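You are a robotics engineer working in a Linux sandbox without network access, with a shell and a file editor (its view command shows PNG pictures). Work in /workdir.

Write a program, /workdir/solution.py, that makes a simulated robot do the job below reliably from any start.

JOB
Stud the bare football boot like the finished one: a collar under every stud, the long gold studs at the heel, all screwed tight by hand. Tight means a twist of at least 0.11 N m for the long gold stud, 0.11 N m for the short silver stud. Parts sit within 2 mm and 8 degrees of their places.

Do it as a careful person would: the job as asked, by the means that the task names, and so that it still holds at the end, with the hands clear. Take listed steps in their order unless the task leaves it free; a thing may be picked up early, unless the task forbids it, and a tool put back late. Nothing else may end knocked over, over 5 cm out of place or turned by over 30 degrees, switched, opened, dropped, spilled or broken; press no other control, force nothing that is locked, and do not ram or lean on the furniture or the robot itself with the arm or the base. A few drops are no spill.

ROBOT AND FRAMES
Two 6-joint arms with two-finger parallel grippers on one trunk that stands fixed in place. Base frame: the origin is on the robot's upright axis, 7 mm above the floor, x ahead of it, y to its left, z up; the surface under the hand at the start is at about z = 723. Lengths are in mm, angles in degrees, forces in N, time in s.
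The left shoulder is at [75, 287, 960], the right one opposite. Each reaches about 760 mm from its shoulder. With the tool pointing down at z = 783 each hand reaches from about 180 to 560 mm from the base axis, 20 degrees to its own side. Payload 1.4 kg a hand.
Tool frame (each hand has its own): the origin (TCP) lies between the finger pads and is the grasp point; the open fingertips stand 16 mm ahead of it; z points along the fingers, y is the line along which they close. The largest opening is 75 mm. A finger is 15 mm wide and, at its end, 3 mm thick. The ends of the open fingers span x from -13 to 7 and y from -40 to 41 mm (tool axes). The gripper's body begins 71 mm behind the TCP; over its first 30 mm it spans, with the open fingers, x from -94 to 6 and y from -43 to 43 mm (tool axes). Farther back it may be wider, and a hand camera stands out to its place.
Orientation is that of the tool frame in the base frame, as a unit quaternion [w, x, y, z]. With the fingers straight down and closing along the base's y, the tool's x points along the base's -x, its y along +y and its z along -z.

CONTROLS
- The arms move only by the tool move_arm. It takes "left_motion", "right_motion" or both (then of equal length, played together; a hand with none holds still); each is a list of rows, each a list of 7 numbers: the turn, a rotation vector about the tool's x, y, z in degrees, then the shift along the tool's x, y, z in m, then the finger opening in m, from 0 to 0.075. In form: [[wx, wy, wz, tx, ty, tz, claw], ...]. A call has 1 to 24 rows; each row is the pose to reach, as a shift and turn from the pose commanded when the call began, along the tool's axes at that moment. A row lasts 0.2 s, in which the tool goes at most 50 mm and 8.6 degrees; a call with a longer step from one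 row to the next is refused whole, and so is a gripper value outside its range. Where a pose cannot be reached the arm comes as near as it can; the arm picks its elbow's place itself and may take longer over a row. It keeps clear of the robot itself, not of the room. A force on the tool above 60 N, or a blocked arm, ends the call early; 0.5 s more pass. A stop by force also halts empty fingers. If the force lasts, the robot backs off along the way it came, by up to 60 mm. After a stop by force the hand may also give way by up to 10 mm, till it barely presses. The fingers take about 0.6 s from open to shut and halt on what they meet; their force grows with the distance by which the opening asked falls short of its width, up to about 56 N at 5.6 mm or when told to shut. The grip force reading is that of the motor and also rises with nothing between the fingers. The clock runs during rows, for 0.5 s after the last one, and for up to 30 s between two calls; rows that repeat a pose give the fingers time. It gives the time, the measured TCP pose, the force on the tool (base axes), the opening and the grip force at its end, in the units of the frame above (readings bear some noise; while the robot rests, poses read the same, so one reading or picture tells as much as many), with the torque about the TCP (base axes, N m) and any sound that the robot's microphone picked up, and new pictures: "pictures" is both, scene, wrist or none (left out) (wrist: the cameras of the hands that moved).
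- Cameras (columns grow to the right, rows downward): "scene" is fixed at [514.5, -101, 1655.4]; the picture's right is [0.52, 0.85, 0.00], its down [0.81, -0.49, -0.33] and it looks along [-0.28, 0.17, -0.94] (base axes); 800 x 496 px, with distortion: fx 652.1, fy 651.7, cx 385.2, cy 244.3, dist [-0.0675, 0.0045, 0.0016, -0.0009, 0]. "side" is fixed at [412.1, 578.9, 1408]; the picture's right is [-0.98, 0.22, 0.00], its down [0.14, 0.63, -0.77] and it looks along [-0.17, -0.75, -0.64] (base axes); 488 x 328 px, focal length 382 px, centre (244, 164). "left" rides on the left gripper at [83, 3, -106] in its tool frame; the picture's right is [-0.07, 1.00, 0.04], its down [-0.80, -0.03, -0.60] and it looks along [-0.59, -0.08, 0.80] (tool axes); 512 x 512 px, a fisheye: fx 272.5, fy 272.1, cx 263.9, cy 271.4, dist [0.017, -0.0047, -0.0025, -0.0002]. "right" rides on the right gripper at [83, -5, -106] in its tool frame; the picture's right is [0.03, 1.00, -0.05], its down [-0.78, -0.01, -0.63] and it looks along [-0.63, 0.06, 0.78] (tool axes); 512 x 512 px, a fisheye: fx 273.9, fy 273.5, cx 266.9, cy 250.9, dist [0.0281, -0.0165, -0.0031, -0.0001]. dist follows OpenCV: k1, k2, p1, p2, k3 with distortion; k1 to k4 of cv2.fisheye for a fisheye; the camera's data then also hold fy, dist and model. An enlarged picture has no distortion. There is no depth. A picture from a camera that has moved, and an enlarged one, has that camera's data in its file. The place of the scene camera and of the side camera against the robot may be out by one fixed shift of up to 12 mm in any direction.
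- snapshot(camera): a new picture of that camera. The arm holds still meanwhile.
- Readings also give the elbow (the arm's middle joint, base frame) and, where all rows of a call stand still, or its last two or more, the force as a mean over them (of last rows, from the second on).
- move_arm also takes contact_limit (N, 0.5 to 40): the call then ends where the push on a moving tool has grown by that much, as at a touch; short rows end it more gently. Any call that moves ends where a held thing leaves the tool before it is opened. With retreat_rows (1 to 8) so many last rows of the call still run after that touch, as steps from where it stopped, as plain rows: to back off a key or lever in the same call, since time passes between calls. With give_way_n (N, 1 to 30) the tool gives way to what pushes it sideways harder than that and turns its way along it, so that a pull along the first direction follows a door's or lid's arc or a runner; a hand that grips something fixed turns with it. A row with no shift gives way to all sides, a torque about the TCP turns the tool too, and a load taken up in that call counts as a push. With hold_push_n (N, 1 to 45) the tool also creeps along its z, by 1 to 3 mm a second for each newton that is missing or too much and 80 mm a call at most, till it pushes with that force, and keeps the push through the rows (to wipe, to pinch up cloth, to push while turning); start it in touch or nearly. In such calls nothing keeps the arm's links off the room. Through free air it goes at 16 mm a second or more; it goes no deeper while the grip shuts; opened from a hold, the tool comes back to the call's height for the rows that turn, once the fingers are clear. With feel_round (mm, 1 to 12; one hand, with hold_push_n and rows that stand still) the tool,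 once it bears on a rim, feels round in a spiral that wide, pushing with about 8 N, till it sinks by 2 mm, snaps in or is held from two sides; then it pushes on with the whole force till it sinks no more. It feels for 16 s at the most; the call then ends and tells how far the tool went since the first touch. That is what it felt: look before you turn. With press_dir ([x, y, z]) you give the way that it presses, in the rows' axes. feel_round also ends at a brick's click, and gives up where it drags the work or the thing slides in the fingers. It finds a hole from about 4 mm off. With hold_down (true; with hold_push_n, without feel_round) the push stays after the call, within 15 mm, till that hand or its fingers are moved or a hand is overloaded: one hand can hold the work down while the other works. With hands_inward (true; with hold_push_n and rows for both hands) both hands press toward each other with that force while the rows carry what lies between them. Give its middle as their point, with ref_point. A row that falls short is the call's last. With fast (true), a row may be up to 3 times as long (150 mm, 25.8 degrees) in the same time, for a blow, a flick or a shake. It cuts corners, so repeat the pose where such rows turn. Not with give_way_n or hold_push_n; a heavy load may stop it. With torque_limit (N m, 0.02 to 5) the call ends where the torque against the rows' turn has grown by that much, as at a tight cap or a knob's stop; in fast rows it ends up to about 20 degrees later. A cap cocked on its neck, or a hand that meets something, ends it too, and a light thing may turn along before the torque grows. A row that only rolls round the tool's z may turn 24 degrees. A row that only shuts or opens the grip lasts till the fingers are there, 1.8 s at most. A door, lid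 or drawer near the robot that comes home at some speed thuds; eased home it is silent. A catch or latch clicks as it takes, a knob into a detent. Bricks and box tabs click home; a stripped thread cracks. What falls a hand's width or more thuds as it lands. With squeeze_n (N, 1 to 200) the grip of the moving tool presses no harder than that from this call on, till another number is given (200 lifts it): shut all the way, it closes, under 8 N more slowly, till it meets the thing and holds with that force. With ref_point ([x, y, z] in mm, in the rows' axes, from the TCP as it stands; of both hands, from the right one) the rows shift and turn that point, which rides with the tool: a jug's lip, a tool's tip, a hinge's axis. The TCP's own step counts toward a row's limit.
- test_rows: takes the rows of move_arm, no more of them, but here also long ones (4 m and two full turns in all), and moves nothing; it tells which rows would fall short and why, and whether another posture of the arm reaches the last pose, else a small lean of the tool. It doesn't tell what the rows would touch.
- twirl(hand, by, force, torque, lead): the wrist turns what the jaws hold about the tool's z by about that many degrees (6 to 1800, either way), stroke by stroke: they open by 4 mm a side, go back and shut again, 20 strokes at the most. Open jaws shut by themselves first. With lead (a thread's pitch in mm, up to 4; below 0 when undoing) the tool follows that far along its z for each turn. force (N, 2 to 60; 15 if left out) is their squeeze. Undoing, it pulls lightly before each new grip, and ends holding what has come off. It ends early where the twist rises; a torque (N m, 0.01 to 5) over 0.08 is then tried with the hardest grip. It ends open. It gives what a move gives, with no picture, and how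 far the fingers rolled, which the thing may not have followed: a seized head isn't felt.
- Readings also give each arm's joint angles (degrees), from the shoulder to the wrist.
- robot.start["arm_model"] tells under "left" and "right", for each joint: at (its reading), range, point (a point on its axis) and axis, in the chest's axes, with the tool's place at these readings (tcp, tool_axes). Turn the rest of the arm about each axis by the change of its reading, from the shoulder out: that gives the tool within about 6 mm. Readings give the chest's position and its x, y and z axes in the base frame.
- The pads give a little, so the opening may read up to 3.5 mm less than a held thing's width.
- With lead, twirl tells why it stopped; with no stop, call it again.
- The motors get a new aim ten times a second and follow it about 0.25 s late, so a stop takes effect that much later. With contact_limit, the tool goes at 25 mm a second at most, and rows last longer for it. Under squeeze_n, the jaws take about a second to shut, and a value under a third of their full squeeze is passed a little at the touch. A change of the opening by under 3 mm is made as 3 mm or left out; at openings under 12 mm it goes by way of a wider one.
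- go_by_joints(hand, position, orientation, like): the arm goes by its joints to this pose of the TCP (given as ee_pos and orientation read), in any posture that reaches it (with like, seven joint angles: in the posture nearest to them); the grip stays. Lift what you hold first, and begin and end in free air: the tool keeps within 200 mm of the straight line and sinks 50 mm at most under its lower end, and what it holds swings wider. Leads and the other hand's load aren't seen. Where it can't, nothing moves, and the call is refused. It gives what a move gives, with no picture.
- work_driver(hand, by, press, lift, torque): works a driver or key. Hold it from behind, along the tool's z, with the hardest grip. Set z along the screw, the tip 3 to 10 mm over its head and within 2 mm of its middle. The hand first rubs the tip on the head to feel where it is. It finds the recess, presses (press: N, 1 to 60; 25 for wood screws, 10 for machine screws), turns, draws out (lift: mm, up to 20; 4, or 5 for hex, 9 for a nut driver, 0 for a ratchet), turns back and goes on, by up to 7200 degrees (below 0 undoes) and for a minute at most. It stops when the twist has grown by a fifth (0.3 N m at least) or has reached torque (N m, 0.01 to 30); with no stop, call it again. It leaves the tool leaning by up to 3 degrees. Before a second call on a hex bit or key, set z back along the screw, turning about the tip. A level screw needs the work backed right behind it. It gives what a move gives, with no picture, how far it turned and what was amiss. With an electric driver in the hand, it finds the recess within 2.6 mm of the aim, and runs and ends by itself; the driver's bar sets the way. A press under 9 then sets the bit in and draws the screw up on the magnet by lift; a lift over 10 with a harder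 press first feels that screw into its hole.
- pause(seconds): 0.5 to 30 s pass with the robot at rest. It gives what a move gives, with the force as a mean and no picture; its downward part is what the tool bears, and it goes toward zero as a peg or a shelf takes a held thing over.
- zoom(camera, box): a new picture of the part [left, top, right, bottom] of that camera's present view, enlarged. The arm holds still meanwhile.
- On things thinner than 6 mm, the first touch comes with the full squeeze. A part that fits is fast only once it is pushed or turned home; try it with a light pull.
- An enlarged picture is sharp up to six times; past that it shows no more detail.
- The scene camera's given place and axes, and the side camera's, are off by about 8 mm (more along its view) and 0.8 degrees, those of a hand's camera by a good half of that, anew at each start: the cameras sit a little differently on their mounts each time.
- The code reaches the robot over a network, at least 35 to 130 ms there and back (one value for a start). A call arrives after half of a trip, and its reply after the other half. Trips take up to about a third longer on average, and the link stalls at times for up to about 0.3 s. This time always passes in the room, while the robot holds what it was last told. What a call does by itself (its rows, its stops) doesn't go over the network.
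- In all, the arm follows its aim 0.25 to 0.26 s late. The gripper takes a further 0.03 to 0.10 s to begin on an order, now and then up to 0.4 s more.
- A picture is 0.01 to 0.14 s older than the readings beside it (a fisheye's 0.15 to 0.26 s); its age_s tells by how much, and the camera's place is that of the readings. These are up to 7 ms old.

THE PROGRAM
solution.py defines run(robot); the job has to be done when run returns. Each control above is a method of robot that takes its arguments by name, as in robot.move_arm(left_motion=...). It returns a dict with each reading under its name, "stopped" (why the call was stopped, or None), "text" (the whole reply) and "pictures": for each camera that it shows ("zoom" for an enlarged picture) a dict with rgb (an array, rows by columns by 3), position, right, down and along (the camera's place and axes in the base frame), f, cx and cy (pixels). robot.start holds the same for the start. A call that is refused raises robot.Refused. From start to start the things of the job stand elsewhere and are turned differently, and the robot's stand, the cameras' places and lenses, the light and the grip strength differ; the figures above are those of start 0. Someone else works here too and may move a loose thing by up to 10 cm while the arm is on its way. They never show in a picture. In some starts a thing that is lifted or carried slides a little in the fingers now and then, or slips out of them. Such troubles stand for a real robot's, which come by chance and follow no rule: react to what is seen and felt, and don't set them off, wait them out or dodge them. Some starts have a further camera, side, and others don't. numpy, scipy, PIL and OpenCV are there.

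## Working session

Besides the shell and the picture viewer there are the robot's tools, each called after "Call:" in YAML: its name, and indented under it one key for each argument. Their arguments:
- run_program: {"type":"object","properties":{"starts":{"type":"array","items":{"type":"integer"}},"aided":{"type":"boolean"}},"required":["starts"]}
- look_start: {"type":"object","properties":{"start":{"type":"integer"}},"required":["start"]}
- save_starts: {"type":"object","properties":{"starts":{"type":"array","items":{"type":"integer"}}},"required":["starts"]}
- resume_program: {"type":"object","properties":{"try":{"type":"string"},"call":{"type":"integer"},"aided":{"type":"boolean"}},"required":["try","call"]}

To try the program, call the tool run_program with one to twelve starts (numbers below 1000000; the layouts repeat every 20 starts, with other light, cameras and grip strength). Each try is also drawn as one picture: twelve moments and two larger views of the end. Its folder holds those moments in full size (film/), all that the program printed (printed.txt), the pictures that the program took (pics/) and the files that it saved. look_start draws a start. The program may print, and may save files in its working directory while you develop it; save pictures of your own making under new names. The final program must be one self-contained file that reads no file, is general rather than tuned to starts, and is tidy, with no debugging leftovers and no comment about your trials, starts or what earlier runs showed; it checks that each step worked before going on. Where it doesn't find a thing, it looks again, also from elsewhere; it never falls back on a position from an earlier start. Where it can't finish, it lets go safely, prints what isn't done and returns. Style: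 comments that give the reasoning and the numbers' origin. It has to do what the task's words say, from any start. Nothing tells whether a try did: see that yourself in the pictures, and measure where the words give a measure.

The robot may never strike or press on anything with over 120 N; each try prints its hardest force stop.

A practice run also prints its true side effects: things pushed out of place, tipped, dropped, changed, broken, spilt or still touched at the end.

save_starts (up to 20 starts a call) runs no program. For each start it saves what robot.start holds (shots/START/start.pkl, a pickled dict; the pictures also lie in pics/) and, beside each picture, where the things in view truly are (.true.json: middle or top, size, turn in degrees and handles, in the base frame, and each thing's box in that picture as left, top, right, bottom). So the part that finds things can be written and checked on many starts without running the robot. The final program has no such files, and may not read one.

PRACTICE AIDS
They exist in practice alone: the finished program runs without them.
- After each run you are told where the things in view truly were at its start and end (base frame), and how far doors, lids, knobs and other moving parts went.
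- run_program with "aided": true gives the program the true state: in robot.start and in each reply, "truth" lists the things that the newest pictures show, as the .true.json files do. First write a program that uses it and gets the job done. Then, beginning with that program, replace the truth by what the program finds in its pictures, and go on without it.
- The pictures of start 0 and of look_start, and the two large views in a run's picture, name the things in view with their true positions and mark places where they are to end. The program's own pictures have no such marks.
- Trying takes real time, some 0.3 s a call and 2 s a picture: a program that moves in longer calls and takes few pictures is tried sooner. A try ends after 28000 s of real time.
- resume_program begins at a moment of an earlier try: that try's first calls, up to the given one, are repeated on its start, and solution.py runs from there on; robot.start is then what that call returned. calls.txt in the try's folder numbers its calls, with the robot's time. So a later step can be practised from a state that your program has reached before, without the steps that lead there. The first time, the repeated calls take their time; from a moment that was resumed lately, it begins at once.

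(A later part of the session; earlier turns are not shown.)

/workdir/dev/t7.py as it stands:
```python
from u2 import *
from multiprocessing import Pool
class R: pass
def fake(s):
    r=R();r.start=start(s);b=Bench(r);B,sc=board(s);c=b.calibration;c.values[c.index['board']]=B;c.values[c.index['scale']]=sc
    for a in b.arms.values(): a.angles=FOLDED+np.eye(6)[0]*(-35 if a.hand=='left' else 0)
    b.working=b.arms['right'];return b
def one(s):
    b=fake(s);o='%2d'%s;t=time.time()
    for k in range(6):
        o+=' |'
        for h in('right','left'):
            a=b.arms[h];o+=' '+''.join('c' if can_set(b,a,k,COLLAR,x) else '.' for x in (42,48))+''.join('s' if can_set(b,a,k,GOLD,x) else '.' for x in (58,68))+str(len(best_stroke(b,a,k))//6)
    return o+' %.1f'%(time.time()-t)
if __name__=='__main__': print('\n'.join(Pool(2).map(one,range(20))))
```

```bash
cd /workdir && cat dev/src/75_search* dev/src/80_plans*
```

```text
# ---------------------------------------------------------------------------------------------
# Searching the bench for the loose parts
# ---------------------------------------------------------------------------------------------

NEEDED = {COLLAR: 6, GOLD: 2, SILVER: 4}


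def lacking(bench):
    """The kinds of which some part is not accounted for."""
    shapes = [part.shape for part in bench.things + [bench.held] if part]
    return [shape for shape, count in NEEDED.items() if shapes.count(shape) < count]


def scan(bench, name):
    """Looks closely at each small unknown thing that a camera sees, and takes the likeliest for
    the parts that are lacking."""
    whole = bench.picture(name)
    bench.take_bearings(name, whole)
    eye, views, finds = place_of(whole.frame), [], []

    def unknown(point):
        known = np.array([thing.middle for thing in bench.things + bench.bushes + FINISHED_COLLARS + FINISHED_STUDS])
        return norm(np.cross(known - eye, unit(point - eye))).min() > 11

    def credit(part, evidence):
        refuted = sum(other.shape is part.shape and norm(other.waist - part.waist) < 9 for other in bench.phantoms)
        return evidence / 2 ** refuted

    rays = [whole.rays(pixel)[0] for pixel in whole.corner_spots(0.7 if name == "scene" else 1.3)[:150]]
    for ray, point in ((ray, point) for ray in rays for point in floor_hits(eye, ray, 6)):
        if not (-225 < point[0] < 230 and -480 < point[1] < 400 and ray @ whole.frame[:3, 2] > 0.7
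                and whole.grain(point) > 0.45 and whole.shows(point[None])[0] and unknown(point)):
            continue
        around = point + 20 * np.array([X, -X, Y, -Y])
        view = next((view for view in views if view.holds(around).all()), None)
        if view is None:
            view = bench.picture(name, point, 35)
            views.append(view)
        finds += [recognise(view, shape, point, 14) for shape in lacking(bench)]
    for part, evidence in sorted(finds, key=lambda find: -credit(*find)):
        if credit(part, evidence) > SEEN and unknown(part.middle) and part.shape in lacking(bench):
            bench.loose.append(part)
            #P P('  found', name, part.shape.name, part.waist, part.axis, evidence)


def search_from_above(bench):
    """Finds the board and the loose parts anew with the scene camera."""
    for arm in bench.arms.values():
        bench.park(arm)
    bench.calibration.loosen("board", 1)
    bench.calibration.loosen("boot", 2)
    sure = bench.calibration.doubt("scene", None, PEGS[0]) < 8
    if not (sure and len(bench.take_bearings("scene", bench.picture("scene"))) >= 8 or bench.find_board("scene")):
        bench.look_round()
        return
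    bench.loose = [part for part in bench.loose if on_a_socket(part)
                   and has_its_colour(bench.picture("scene", part.waist, 35), part, if_hidden=True)]
    view = bench.picture("scene", PEGS.mean(0), 80)
    for collar in STOCK:
        part, evidence = recognise(view, COLLAR, collar.waist, 2)
        if evidence > 3 * SEEN and norm(view.pixels(part.waist) - view.pixels(collar.waist)) < 2.5 * view.grain(part.waist):
            bench.loose.append(collar)
    scan(bench, "scene")


def search_by_hand(bench, shape):
    """Takes a hand's camera round the boots, which hide some of the board from above, till it finds
    a part of that kind."""
    for x, y in ((40, -280), (10, -150), (30, -10), (-140, -280), (-140, -80), (0, 130), (60, -390), (-140, 150)):
        point = np.array([x, y, 0.0])
        arm = min(bench.arms.values(), key=lambda arm: norm(bench.shoulder(arm) - point) - 250 * (arm in bench.surveyed))
        bench.take_up(arm)
        if bench.get_in_sight(point):
            scan(bench, arm.hand)
        if any(part.shape is shape for part in bench.loose):
            return


# ---------------------------------------------------------------------------------------------
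# Planning. The sole is too high and too far off for a hand that points straight down, so the
# hand leans, and holds parts with the corner of its pads. Its "hold" is the tilt that it has
# while the part is upright. A stud that lies is taken from its head's side with the fingers
# swung back, which gives a hold of 90 degrees more than the tilt.
# ---------------------------------------------------------------------------------------------

BITE = 3.1  # the pads' corner reaches past the waist, to 0.9 mm short of what the part is set on
SEAT = COLLAR.top - SINK  # how high over its socket a tight stud's hexagon lies
TURNING_HEIGHT = SEAT + 4.2  # the pads' corner then has half the hexagon, and keeps off the collar
PAD_WIDTH = 13.5
OPEN = 30  # leaves 6 mm beside a collar, and as much between a finger and the next socket's
SETTING_TILTS = {0: (42, 36, 48, 52, 30, 56), 90: (58, 54, 63, 66), 180: ()}  # by stance, the best first
LEANS = {COLLAR: 10, GOLD: 0, SILVER: 0}  # how far a part leans back toward the hand as it is set on
BENDS = (50, 42, 30)  # of the elbow, the best first: it is straight at 14 degrees, and small steps stray near there

Grasp = namedtuple("Grasp", "cost arm part grip gap direct")
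Swing = namedtuple("Swing", "bend grips")


def stance(part):
    """0 for a part that is upright, 90 for one that lies and 180 for one that is upside down."""
    return 90 * round(np.degrees(np.arccos(np.clip(part.axis[2], -1, 1))) / 90)


def holds_for(part):
    """The holds that a grasp on a resting part should give, the best first."""
    return [tilt - LEANS[part.shape] for tilt in SETTING_TILTS[stance(part)]]


def hold_of(held):
    return np.degrees(np.arctan2(-held.axis[0], -held.axis[2]))


def as_held(part, grip):
    """The part in the grip frame, once the pads have centred and squared it."""
    ahead = level_axes(grip)[:, 0]
    axis = np.copysign(1, part.axis @ ahead) * ahead if stance(part) == 90 else part.axis
    axis = unit(axis @ axes_of(grip) * [1, 0, 1])
    held = Thing(part.shape, pose(np.c_[Y, np.cross(axis, Y), axis]))
    return Thing(part.shape, shift(carry(inverse(grip), part.waist) * [1, 0, 1] - held.waist) @ held.frame)


def grips_on(part, yaws, tilts):
    """Grip frames that have a resting part's waist well inside the pads."""
    lying = stance(part) == 90
    # How far the fingertips reach down past the waist: beside a part that lies, nearly to the floor.
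    depth = (HEX_FLATS / 2 - 0.5 if lying else BITE) + (2 if lying and part.shape is COLLAR else 0)
    rise, slope = depth if lying else 1, np.tan(np.radians(np.maximum(tilts, 1)))
    # The thread gives a stud a tug as it takes, and a stud stands high enough for a deeper bite.
    bite = BITE + (0.4 if part.shape is COLLAR else 2)
    back = np.where(tilts < 0, bite, (np.minimum(rise / slope, PAD_WIDTH) - rise * slope) / 2)
    up = PAD_WIDTH * np.sin(np.radians(np.maximum(-tilts, 0))) - depth
    return pose(attitude(yaws, tilts), part.waist - back[:, None] * (about(Z, yaws) @ X) + np.outer(up, Z))


def swing(bench, arm, socket, grip, count):
    """A run of at least so many poses, 10 degrees apart and clockwise, that a grip frame can take round a
    socket, and the bend that the elbow keeps in it. The frame is given as heading along X, with the socket
    for its origin."""
    centre = bench.sockets[socket]
    grips = pose(about(Z, bench.heading(arm, centre) + np.arange(130, -131, -10)), centre) @ grip
    ignoring = [bench.held, bench.fitted.get((socket, STUDS[socket]))]
    elbows = np.where(bench.space(arm, OPEN, ignoring).access(grips, spare=1), arm.solve(grips)[:, 2], 0)
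    for bend in BENDS:
        for run in sorted(np.split(np.arange(len(grips)), np.nonzero(np.diff(elbows > bend))[0] + 1), key=len)[::-1]:
            if elbows[run[0]] > bend and len(run) >= count:
                return Swing(bend, grips[run])
    return Swing(0, grips[:0])


def stretch(bench, socket, grips, count):
    """So many grip frames from the middle of a run, beginning where no other part blocks the camera's view."""
    others = [part.waist for (at, _), part in bench.fitted.items() if at != socket]
    others = carry(inverse(grips[:len(grips) - count + 1]), np.reshape(others, (-1, 3)))
    blocked = ((np.abs(others[..., 1]) < 15) & (others[..., 2] < 0) & (norm(others) < 140)).sum(1)
    first = (100 * blocked + np.abs(np.arange(len(blocked)) - (len(blocked) - 1) / 2)).argmin()
    return grips[first:first + count]


def ease(bench, arm, socket, shape, hold):
    """The elbow's bend as the arm sets a part on the socket with that hold, and turns a stud by 60
    degrees; 0 if it cannot."""
    grip = pose(attitude(0, hold + LEANS[shape]), set_on(shape).waist - BITE * Z)
    return swing(bench, arm, socket, grip, 4 if shape is COLLAR else 8).bend


def good_holds(bench, arm, socket, parts):
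    """The holds on these parts with which the arm sets one as easily as either arm could, once it was put down."""
    shape = parts[0].shape
    usual = max(ease(bench, either, socket, shape, tilt - LEANS[shape]) for either in bench.arms.values()
                for tilt in SETTING_TILTS[0 if shape is COLLAR else 90])
    holds = dict.fromkeys(hold for part in parts for hold in holds_for(part))
    return [hold for hold in holds if ease(bench, arm, socket, shape, hold) >= max(usual, BENDS[-1])]


def best_grasp(bench, arm, part, holds, like=None):
    """The arm's best way to take a part, or None. It is direct if it gives one of the holds."""
    lying, proper = stance(part) == 90, [hold - stance(part) for hold in holds_for(part)] or [42, 52, 30]
    tilts = proper + ([0, 8, 15, 30, 44] if lying else [15, 0])
    # Hard by the rack, the hand may have to move ahead or aside till the part is only just inside its pads.
    offsets = ([0, -2, 2, -4, 4, -7, 7], [0, -2, 2]) if lying else ([0], [0])
    turns, tilts, ahead, aside = grid(np.arange(0, 360, 10), tilts, *offsets)
    yaws = turns + lying * yaw_of(part.axis)
    sides = about(Z, yaws) @ Y
    grips = shift(ahead[:, None] * np.cross(sides, Z) + aside[:, None] * sides) @ grips_on(part, yaws, tilts)
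    across, _, inward = -carry(inverse(grips) @ part.frame, np.outer([4, part.shape.top - 4], Z)).T
    inside = (ahead == 0) | (np.min([across, inward, PAD_WIDTH - across], 0) > 1.8).any(0)
    direct = (np.isin(tilts + stance(part), holds) & (turns * lying == 0) & (ahead == 0) & (aside == 0)
              & (abs(part.axis[2]) * lying < 0.1))
    makeshift = (100 + 25 * lying * np.abs(np.sin(np.radians(turns))) + np.abs(tilts - (10 if lying else 44)) / 3
                 + 2 * np.abs(ahead) + np.abs(aside))
    cost = np.where(direct, np.abs(tilts - proper[0]), np.where(inside, makeshift, np.inf))
    cost += np.abs((yaws + 180 - bench.heading(arm, part.waist)) % 360 - 180) / 20
    for miss in bench.misses:
        cost += 40 * (norm(step_between(miss, grips)) < 15)
    if like is not None:
        cost -= 8 * (norm(step_between(like, grips)[:, 3:]) < 6)
    # The fingers open by 7 mm a side more than the part is wide, or by less where it is cramped.
    gaps = np.array([21, 25, 29, 33, 41])
    spare = gaps[:, None] / 2 - np.abs(sides @ (part.corners - part.waist).T - aside[:, None]).max(1)
    costs = cost + np.interp(spare, [1.8, 3.2, 7, 10], [30, 12, 0, 0], np.inf, np.inf)
    best = Grasp(np.inf, *[None] * 5)
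    for low, high in itertools.pairwise((-np.inf, 10, 50, 108, 120, 135, 150, 170, np.inf)):
        for gap, cost in zip(gaps, costs):
            tried = np.nonzero((cost >= low) & (cost < min(high, best.cost)))[0]
            rooms = bench.space(arm, gap, [part]).access(grips[tried]) if len(tried) else np.zeros(0)
            if rooms.any():
                tried, rooms = tried[rooms > 0], rooms[rooms > 0]
                stretched = np.interp(arm.solve(grips[tried])[:, 2], BENDS[::-1], [130, 40, 0])
                totals = cost[tried] + 6 * np.maximum(2.8 - rooms, 0) + stretched
                if totals.min() < best.cost:
                    k = tried[totals.argmin()]
                    best = Grasp(totals.min(), arm, part, grips[k], gap, direct[k])
    return best if best.arm else None


def choose_grasp(bench, arms, parts, socket, like=None):
    """The best way to take one of the parts, or None. Changing arms is only worth it for a direct grasp."""
    found = []
    for rank, arm in enumerate(arms):
        holds = good_holds(bench, arm, socket, parts)
        grasps = [best_grasp(bench, arm, part, holds, like) for part in parts]
        found += [(grasp.cost + 50 * rank, grasp) for grasp in grasps if grasp]
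        if any(cost < 50 for cost, _ in found):
            break
    return min(found, key=lambda pair: pair[0])[1] if found else None


def grasp_neighbour(bench, parts):
    """A way to take the nearest other part out of the way, or None."""
    distance = {other: min(norm(other.waist - part.waist) for part in parts) for other in bench.loose if other not in parts}
    grasps = (best_grasp(bench, arm, other, []) for other in sorted(distance, key=distance.get) if distance[other] < 70
              for arm in (bench.working, bench.other(bench.working)))
    return next(filter(None, grasps), None)


def clear_spots(bench):
    """Places on the board and the table, 25 mm from any edge and 40 mm from any other part."""
    xs, ys = grid(np.arange(-175, -20, 28.0), np.arange(-380, 221, 40.0))
    spots = np.c_[xs, ys, np.full(len(xs), -1.0)]
    beyond = np.abs(spots[:, :2]) - BOARD[3:5] - BOARD[6]
    spots[:, 2] = np.where(beyond.max(1) > 0, TABLE_Z, 0)
    others = np.array([*PEGS, *(part.waist for part in bench.loose)])
    return spots[(np.abs(beyond.max(1)) > 20) & (distances(spots, RACK[None])[:, 0] > 20)
                 & (norm(spots[:, None] - others).min(1) > 40)]


def resting_place(bench, socket):
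    """The grip frame at which to put the held part down, if possible so that a direct grasp can follow."""
    arm, held = bench.working, bench.held
    # A stud would topple if it were stood on its thread. The last 20 degrees a part may drop by itself.
    wanted = (hold_of(held) - np.array([0, 90, -90] if held.shape is COLLAR else [90, -90]) + 180) % 360 - 180
    tilts = np.clip(wanted, -38, 44)  # beyond these, the gripper's body or its camera meets the floor
    tilt = tilts[np.maximum(np.abs(tilts - wanted), 20).argmin()]
    part = Thing(held.shape, pose(attitude(0, tilt)) @ held.frame)
    height = 0.5 - min(part.corners[:, 2].min(), PAD_WIDTH * np.sin(np.radians(min(tilt, 0))))
    spots = clear_spots(bench)
    index, yaws = grid(np.arange(len(spots)), np.arange(0, 360, 20))
    moves = pose(about(Z, yaws), spots[index] + height * Z)
    moves = moves[bench.space(arm, arm.gap + 14, [held]).access(moves @ pose(attitude(0, tilt))) > 2.4]
    if not len(moves):
        raise Setback(f"there is no place to put the {held.shape.name} down")
    merit = np.zeros(len(moves))
    for taker in (arm, bench.other(arm)):
        holds = good_holds(bench, taker, socket, [part])
        for rank, hold in enumerate(holds):
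            grip = grips_on(part, np.array([yaw_of(part.axis) * stance(part) / 90]), np.array([hold - stance(part)]))
            space = bench.space(taker, OPEN + 8, [held])  # with room for the part to land a little off
            merit = np.maximum(merit, (space.access(moves @ grip, spare=6) > 2.4) * (1000 - 100 * rank))
            if merit.any():
                break
        if merit.any():
            break
    #P P('  resting', hold_of(held), tilt, len(moves), (merit > 0).sum(), taker.hand, holds)
    merit -= norm(place_of(moves) - place_of(arm.grip)) + 200 * (moves[:, 0, 3] < -160)  # not by the table's edge
    return moves[merit.argmax()] @ pose(attitude(0, tilt))


def best_stroke(bench, arm, socket):
    """The grip frames of the widest stroke round a stud, with the socket for their origin; None if there
    is none. Its flats come round every 60 degrees, and the closing pads make up for 10 that are missing."""
    # The flatter the hand, the farther its pads' corner has to be past the axis for them to cover a flat.
    runs = [swing(bench, arm, socket, pose(attitude(0, hold), [(hold - 39) / 9, 0, TURNING_HEIGHT]), 6)
            for hold in (42, 48, 36, 54, 60)]
    grips = max(runs, key=lambda run: (run.bend, min(len(run.grips) // 6, 3))).grips
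    counts = [count for count in (6, 7, 12, 13, 18, 19) if count <= len(grips)]
    return shift(-bench.sockets[socket]) @ stretch(bench, socket, grips, counts[-1]) if counts else None
```

```bash
cd /workdir && cat dev/tr; cat runs/038_start82/printed.txt | head -30; grep -n "SETBACK\|STEP\|found" runs/038_start82/trace.txt | head -70; ls runs/038_start82; ls runs/038_*/views.pkl
```

```text
#!/bin/bash
# dev/tr RUN from to [grep-v pattern]
awk -v a=$2 -v b=$3 '{n=substr($1,2)+0; if(n>=a&&n<=b)print}' /workdir/runs/$1/trace.txt | grep -Ev "${4:-^$}" | sed -E 's/ +/ /g; s/\[ /[/g; s/ \]/]/g; s/([ [-])0\./\1./g' | cut -c1-170
far heel: long gold stud on its collar, twisted with 0.35 N m
near heel: long gold stud on its collar, twisted with 0.33 N m
far middle: short silver stud on its collar, twisted with 0.35 N m
far toe: short silver stud on its collar, twisted with 0.39 N m
near middle: no hand can get at a short silver stud
near middle: short silver stud on its collar, twisted with 0.33 N m
near toe: no hand can get at a short silver stud
near toe: no hand can get at a short silver stud
near toe: a short silver stud is no longer where it was seen
near toe: a short silver stud is no longer where it was seen
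near toe: no hand can get at a short silver stud
near toe: no loose short silver stud is to be seen
Not done: near toe short silver stud
1:[5] STEP 0 collar time 4.60
19:[45]   found scene short silver stud [-124.   -271.81    6.06] [-1.   -0.02  0.01] 61.65
20:[45]   found scene long gold stud [-120.51  -97.89    6.04] [ 0.93 -0.37  0.03] 60.15
21:[45]   found scene long gold stud [ -18.79 -208.39    6.05] [-0.33 -0.94 -0.02] 52.05
22:[45]   found scene short silver stud [-120.93  -25.23    6.04] [-0.97  0.22 -0.02] 45.80
23:[45]   found scene short silver stud [-129.26 -223.58    6.05] [ 0.9  -0.43  0.02] 45.70
49:[83] STEP 3 collar time 130.50
75:[111] STEP 1 collar time 163.70
101:[143] STEP 2 collar time 205.90
131:[181] STEP 4 collar time 251.10
156:[222] STEP 5 collar time 301.90
182:[255] STEP 0 long gold stud time 341.30
324:[535] STEP 3 long gold stud time 728.20
426:[741] STEP 1 short silver stud time 1058.80
576:[1016] STEP 2 short silver stud time 1454.40
721:[1280] STEP 4 short silver stud time 1865.50
722:[1280] SETBACK no hand can get at a short silver stud
723:[1280] STEP 4 short silver stud time 1865.50
724:[1300]   found scene short silver stud [-123.93 -271.94    6.06] [-1.   -0.02  0.02] 58.65
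725:[1300]   found scene short silver stud [ -81.93 -147.12   15.86] [ 0.   -0.04  1.  ] 11.75
814:[1485] STEP 5 short silver stud time 2193.00
815:[1485] SETBACK no hand can get at a short silver stud
816:[1485] STEP 5 short silver stud time 2193.00
817:[1506]   found scene short silver stud [-123.97 -271.88    6.06] [-1.   -0.02  0.01] 58.80
818:[1506] SETBACK no hand can get at a short silver stud
819:[1506] STEP 5 short silver stud time 2208.40
820:[1606]   found right short silver stud [ 194.51 -146.43   -2.57] [-1.    0.07 -0.02] 11.00
826:[1620] SETBACK a short silver stud is no longer where it was seen
827:[1620] STEP 5 short silver stud time 2412.90
828:[1702]   found right short silver stud [ 201.2  -364.96   -2.71] [-0.72 -0.69  0.02] 12.00
834:[1709] SETBACK a short silver stud is no longer where it was seen
835:[1709] STEP 5 short silver stud time 2513.70
836:[1830]   found right short silver stud [ 92.9  248.59  15.31] [0.52 0.85 0.02] 10.95
837:[1830] SETBACK no hand can get at a short silver stud
838:[1830] STEP 5 short silver stud time 2621.80
839:[1969] SETBACK no loose short silver stud is to be seen
calls.txt
film
film.png
log.pkl
pics
printed.txt
solution.py
trace.txt
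runs/038_start93/views.pkl
```

```bash
cd /workdir && cat runs/038_start86/printed.txt | head -30; grep -n "SETBACK\|STEP" runs/038_start86/trace.txt | head -70; cat dev/replay.py; cat dev/t8.py
```

```text
far heel: the long gold stud no longer sits well in the fingers
far heel: a long gold stud is not on its socket
far heel: the long gold stud no longer sits well in the fingers
far heel: the long gold stud no longer sits well in the fingers
far heel: the long gold stud no longer sits well in the fingers
far heel: the fingers did not get down to their place
far middle: short silver stud on its collar, twisted with 0.29 N m
far toe: the short silver stud no longer sits well in the fingers
far toe: short silver stud on its collar, twisted with 0.31 N m
near heel: long gold stud on its collar, twisted with 0.29 N m
near middle: the fingers did not get down to their place
^^^^^^^
RuntimeError: too many setbacks

1:[7] STEP 0 collar time 10.00
69:[102] STEP 1 collar time 53.30
102:[152] STEP 2 collar time 236.50
128:[195] STEP 3 collar time 288.10
157:[248] STEP 4 collar time 345.50
187:[292] STEP 5 collar time 396.40
218:[341] STEP 0 long gold stud time 452.70
254:[403] SETBACK the long gold stud no longer sits well in the fingers
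255:[403] STEP 0 long gold stud time 547.80
334:[567] SETBACK a long gold stud is not on its socket
335:[567] STEP 0 long gold stud time 774.30
369:[646] SETBACK the long gold stud no longer sits well in the fingers
370:[646] STEP 0 long gold stud time 892.80
394:[699] SETBACK the long gold stud no longer sits well in the fingers
395:[699] STEP 0 long gold stud time 972.00
428:[758] SETBACK the long gold stud no longer sits well in the fingers
429:[758] STEP 0 long gold stud time 1060.80
446:[808] SETBACK the fingers did not get down to their place
447:[808] STEP 1 short silver stud time 1136.70
675:[1187] STEP 2 short silver stud time 1685.20
704:[1233] SETBACK the short silver stud no longer sits well in the fingers
705:[1233] STEP 2 short silver stud time 1753.50
913:[1664] STEP 3 long gold stud time 2325.40
1116:[1969] STEP 4 short silver stud time 2770.00
1125:[1999] SETBACK the fingers did not get down to their place
from u2 import *
class End(Exception): pass
class Fake:
    class Refused(Exception): pass
    def __init__(s,d,upto=10**9,fake=1):
        s.d=d;s.log=pickle.load(open(d+'/log.pkl','rb'))[:upto+1];s.k=0;s.fake=fake;s.names=sorted({f.split('_')[0] for f in os.listdir(d+'/pics')},key=int);s.start=s.get(0)
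    def get(s,k):
        name,kw,o,n=s.log[k]
        if isinstance(o,str): raise s.Refused(o)
        o=dict(o);o['pictures']={c:dict(p,rgb=cv2.imread(f'{s.d}/pics/{s.names[n]}_{c}.png')[:,:,::-1]) for c,p in o['pictures'].items()};return o
    def __getattr__(s,name):
        def f(**kw):
            s.k+=1
            if s.k>=len(s.log): raise End()
            if s.log[s.k][0]!=name: raise End(f'diverged at {s.k}: {name} vs {s.log[s.k][0]}')
            return s.get(s.k)
        return f
def replay(d,upto=10**9,fake=1,src=None):
    """runs the program on a recorded try; returns (globals, {function name: locals}) at the point where it stops"""
    g={};exec(compile(open(src or (d+'/solution.py' if os.path.exists(d+'/solution.py') else '/workdir/solution.py')).read(),'sol','exec'),g);L={}
    try: g['run'](Fake(d,upto,fake))
    except Exception as e:
        if not isinstance(e,End): import traceback;traceback.print_exc()
        elif e.args: print(e)
        tb=e.__traceback__
        while tb: L[tb.tb_frame.f_code.co_name]=dict(tb.tb_frame.f_locals);tb=tb.tb_next
    return g,L
def picfile(d,k):
    F=Fake.cache.setdefault(d,None) or Fake(d);Fake.cache[d]=F
    while isinstance(F.log[k][2],str) or not F.log[k][2]['pictures']: k-=1
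    return f"{d}/pics/{F.names[F.log[k][3]]}_{list(F.log[k][2]['pictures'])[0]}.png"
Fake.cache={}
def sheet(d,ks,cols=3,size=450,gamma=.75):
    ims=[]
    for k in ks:
        im=cv2.imread(picfile(d,k));f=size/max(im.shape);im=cv2.resize(im,None,fx=f,fy=f,interpolation=cv2.INTER_AREA);o=np.zeros((size,size,3),np.uint8);o[:im.shape[0],:im.shape[1]]=255*(im/255)**gamma
        cv2.putText(o,str(k),(4,16),0,.5,(0,255,255),1);ims.append(o)
    show(ims,cols)
if __name__=='__main__': sheet('/workdir/runs/'+sys.argv[1],[int(a) for a in sys.argv[4:]],int(sys.argv[2]),int(sys.argv[3]))
from t7 import *
import lib
def studs(s):
    B,sc=board(s);Bi=inverse(nudge(pose(),B));out=[]
    for t in truth(s):
        if not t['name'].endswith('stud'): continue
        sh=GOLD if 'gold' in t['name'] else SILVER;R=about(Z,t['yaw']-90-B[5])@about(Y,t['tilt']);c=carry(Bi,t['centre'])/sc
        p=Thing(sh,pose(R,c-R@sh.middle))
        if t['tilt']==90: p.frame[2,3]=6.05+(0 if c[2]>2 else TABLE_Z)
        out.append((p,t['centre']))
    return out
def one(s):
    b=fake(s);S=studs(s);b.loose+=[p for p,_ in S];o=''
    for p,c in S+[(p,carry(b.calibration.on_base(pose()),p.waist)) for p in STOCK]:
        g=[best_grasp(b,b.arms[h],p,holds_for(p)) for h in('right','left')]
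        if not any(x and x.cost<125 for x in g): o+='%2d %s %s base %s axis %.0f lean %.0f  %s\n'%(s,p.shape.name[:6],p.waist.round(),np.round(c[:2]),yaw_of(p.axis),np.degrees(np.arccos(p.axis[2])),[x and (round(x.cost),int(x.gap),round((yaw_of(level_axes(x.grip)[:,0])-yaw_of(p.axis))%360),round(np.degrees(np.arcsin(-x.grip[2,0])))) for x in g])
    return o+('' if len(S)==6 else f'{s}: {len(S)} studs\n')
if __name__=='__main__':
    if len(sys.argv)>1: lib.TRUNK[0]=box((-300,float(sys.argv[1])),(-460,460),(0,float(sys.argv[2])))
    print(''.join(Pool(2).map(one,range(20))))
```

```bash
cd /workdir && cat dev/t7.py | head -30; dev/tr 038_start82 1280 1360 'look|settle' | head -30; (time timeout 500 dev/py dev/t8.py) 2>&1 | tail -40
```

```text
from u2 import *
from multiprocessing import Pool
class R: pass
def fake(s):
    r=R();r.start=start(s);b=Bench(r);B,sc=board(s);c=b.calibration;c.values[c.index['board']]=B;c.values[c.index['scale']]=sc
    for a in b.arms.values(): a.angles=FOLDED+np.eye(6)[0]*(-35 if a.hand=='left' else 0)
    b.working=b.arms['right'];return b
def one(s):
    b=fake(s);o='%2d'%s;t=time.time()
    for k in range(6):
        o+=' |'
        for h in('right','left'):
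            a=b.arms[h];o+=' '+''.join('c' if can_set(b,a,k,COLLAR,x) else '.' for x in (42,48))+''.join('s' if can_set(b,a,k,GOLD,x) else '.' for x in (58,68))+str(len(best_stroke(b,a,k))//6)
    return o+' %.1f'%(time.time()-t)
if __name__=='__main__': print('\n'.join(Pool(2).map(one,range(20))))
[1280] STEP 4 short silver stud time 1865.50
[1280] SETBACK no hand can get at a short silver stud
[1280] STEP 4 short silver stud time 1865.50
[1300] found scene short silver stud [-123.93 -271.94 6.06] [-1. -.02 .02] 58.65
[1300] found scene short silver stud [-81.93 -147.12 15.86] [. -.04 1.] 11.75
[1300] grasp right short silver stud [-81.93 -147.12 15.86] cost 3.26 gap 29 yaw 110.00 tilt 42.00 True
[1304] examine short silver stud 40.95 [-.54 -.38 .15] [. -.04 1.] [-. .01 1.]
[1315] closed 12.54 17.60 [-.4 .58 .8 .05 -.1 .3]
[1317] bring 4 short silver stud hold 42.47 run 19 corner [.6 . 15.46]
[1320] fitted collar 63.50 [.22 .03 -.56] [1.07 -.59] free [1.13 .03 -1.05]
[1322] held [39.8 21.] [-.47 .01 .28 -10.79 -1.] gap 12.54
[1322] off [-8.07 .07 34.76]
[1325] held [48.5] [-.78 .02 .28 -10.68 -.91] gap 12.54
[1325] off [1.15 1.09 9.49]
[1331] held [43.3] [-.76 .02 .27 -10.68 -.96] gap 12.54
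[1331] off [.03 .06 7.43]
[1332] down [-.63 .02 -1.]
[1333] turned [-.73 -1.14 -1.68] 11.84
[1334] pull [.13 .1 .96 .09 -.14 .] 11.84
[1336] stroke right 19 42.00 117.15
[1340] fitted short 44.45 [-.17 -.05 12.63] [-.84 -.2] free [-.71 -.04 12.74]
[1341] closed 11.44 height 12.63 True 1949.60
[1343] ran [-.69 .79 -1.55] 11.44 .05
[1348] fitted short 44.95 [-.22 .02 12.24] [-.74 -.16] free [-.77 .02 12.36]
[1351] closed 11.44 height 12.24 True 1969.90
[1353] ran [-.15 -1.02 -1.22] 11.44 .08
[1358] fitted short 44.75 [-.19 .06 11.84] [-.72 -.15] free [-.7 .06 11.96]
[1360] closed 11.44 height 11.84 True 1989.70
 0 long g [-107. -111.    6.] base [311. -54.] axis -80 lean 90  [(137, 41, 80, 8), (137, 41, 80, 8)]
 2 short  [-130. -224.    6.] base [ 226. -218.] axis -26 lean 90  [(139, 41, 110, -24), (140, 41, 270, 44)]
 2 short  [-125. -273.    6.] base [ 226. -269.] axis -179 lean 90  [(177, 33, 260, -24), (174, 33, 60, 44)]
 4 long g [ -56. -223.    6.] base [ 395. -296.] axis -97 lean 90  [(134, 41, 100, 15), None]
 5 short  [ -52. -128.    6.] base [ 417. -254.] axis 109 lean 90  [(129, 41, 240, 15), None]
 7 long g [ -57. -108.    6.] base [ 395. -105.] axis -60 lean 90  [(131, 41, 60, 15), (139, 41, 60, 30)]
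 7 short  [ -58. -175.    6.] base [ 402. -170.] axis -56 lean 90  [(137, 41, 60, 15), (156, 33, 50, 44)]
 8 long g [-104.  -89.    6.] base [307. -70.] axis -74 lean 90  [None, (148, 41, 260, 0)]
 8 short  [-113. -129.    6.] base [ 305. -114.] axis 122 lean 90  [(128, 41, 230, 8), (126, 21, 180, 30)]
 9 short  [ -11. -156.    6.] base [ 353. -278.] axis 2 lean 90  [(137, 41, 140, -27), None]
15 short  [-111. -165.    6.] base [345. -86.] axis -85 lean 90  [(131, 41, 90, 15), (132, 41, 80, 8)]
16 long g [-110. -179.    6.] base [340. -52.] axis 114 lean 90  [(131, 41, 250, 8), (132, 41, 250, 8)]
17 long g [-107.  -85.    6.] base [315.  10.] axis -89 lean 90  [(137, 41, 90, 15), (138, 41, 90, 15)]
17 short  [ -50. -169.    6.] base [386. -65.] axis 132 lean 90  [(125, 33, 210, 30), (125, 33, 210, 30)]
19 short  [ -54. -159.    6.] base [489. -83.] axis -80 lean 90  [(128, 41, 80, 15), (141, 41, 80, 44)]
19 short  [  -1. -163.    6.] base [543. -80.] axis 73 lean 90  [(142, 41, 280, 44), (148, 41, 280, 44)]


real	2m56.622s
user	2m49.506s
sys	0m1.279s
```

View /workdir/runs/038_start82/film.png

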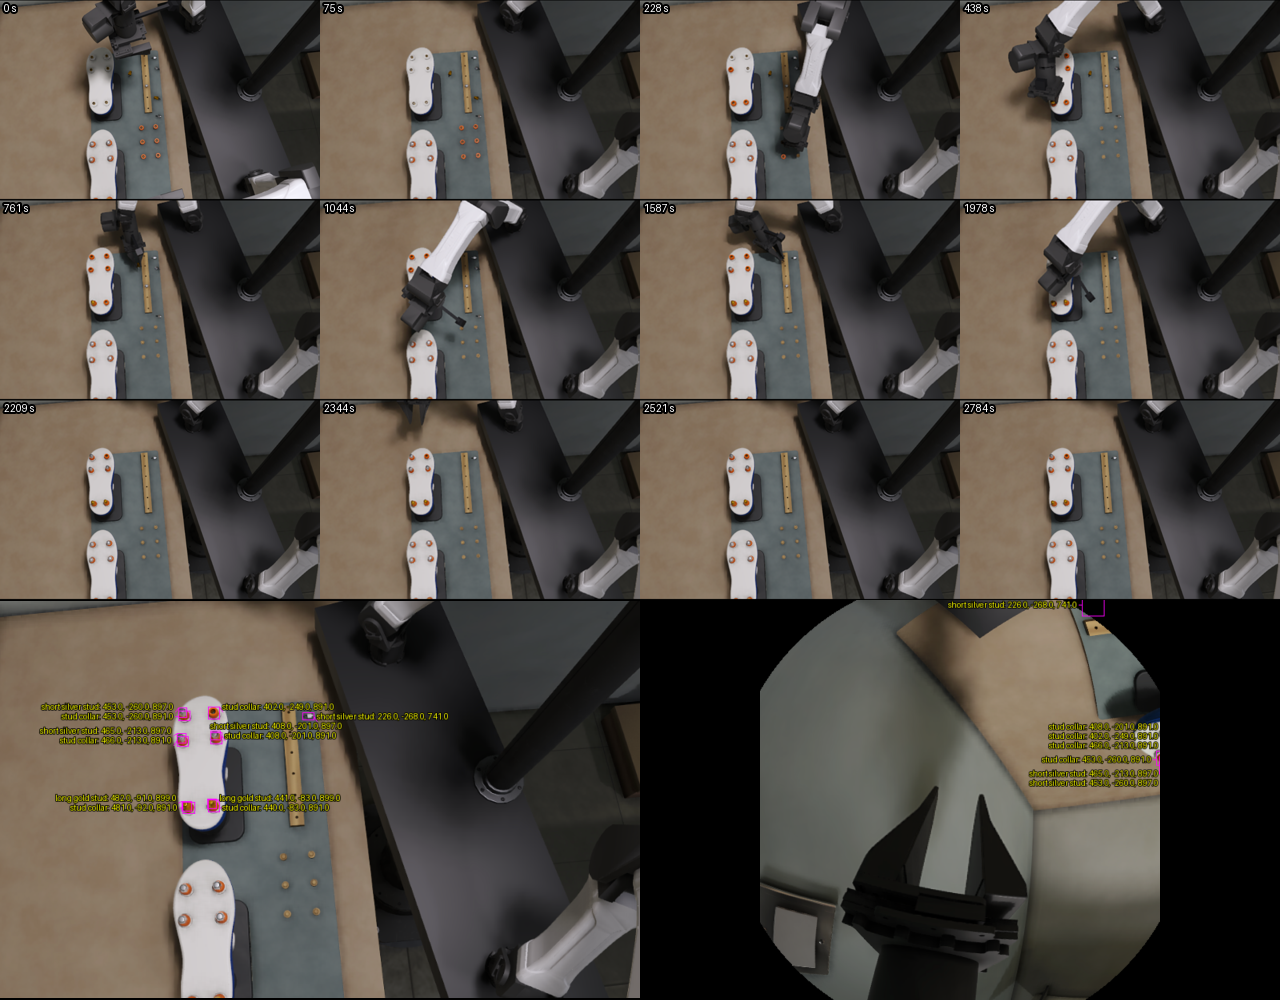

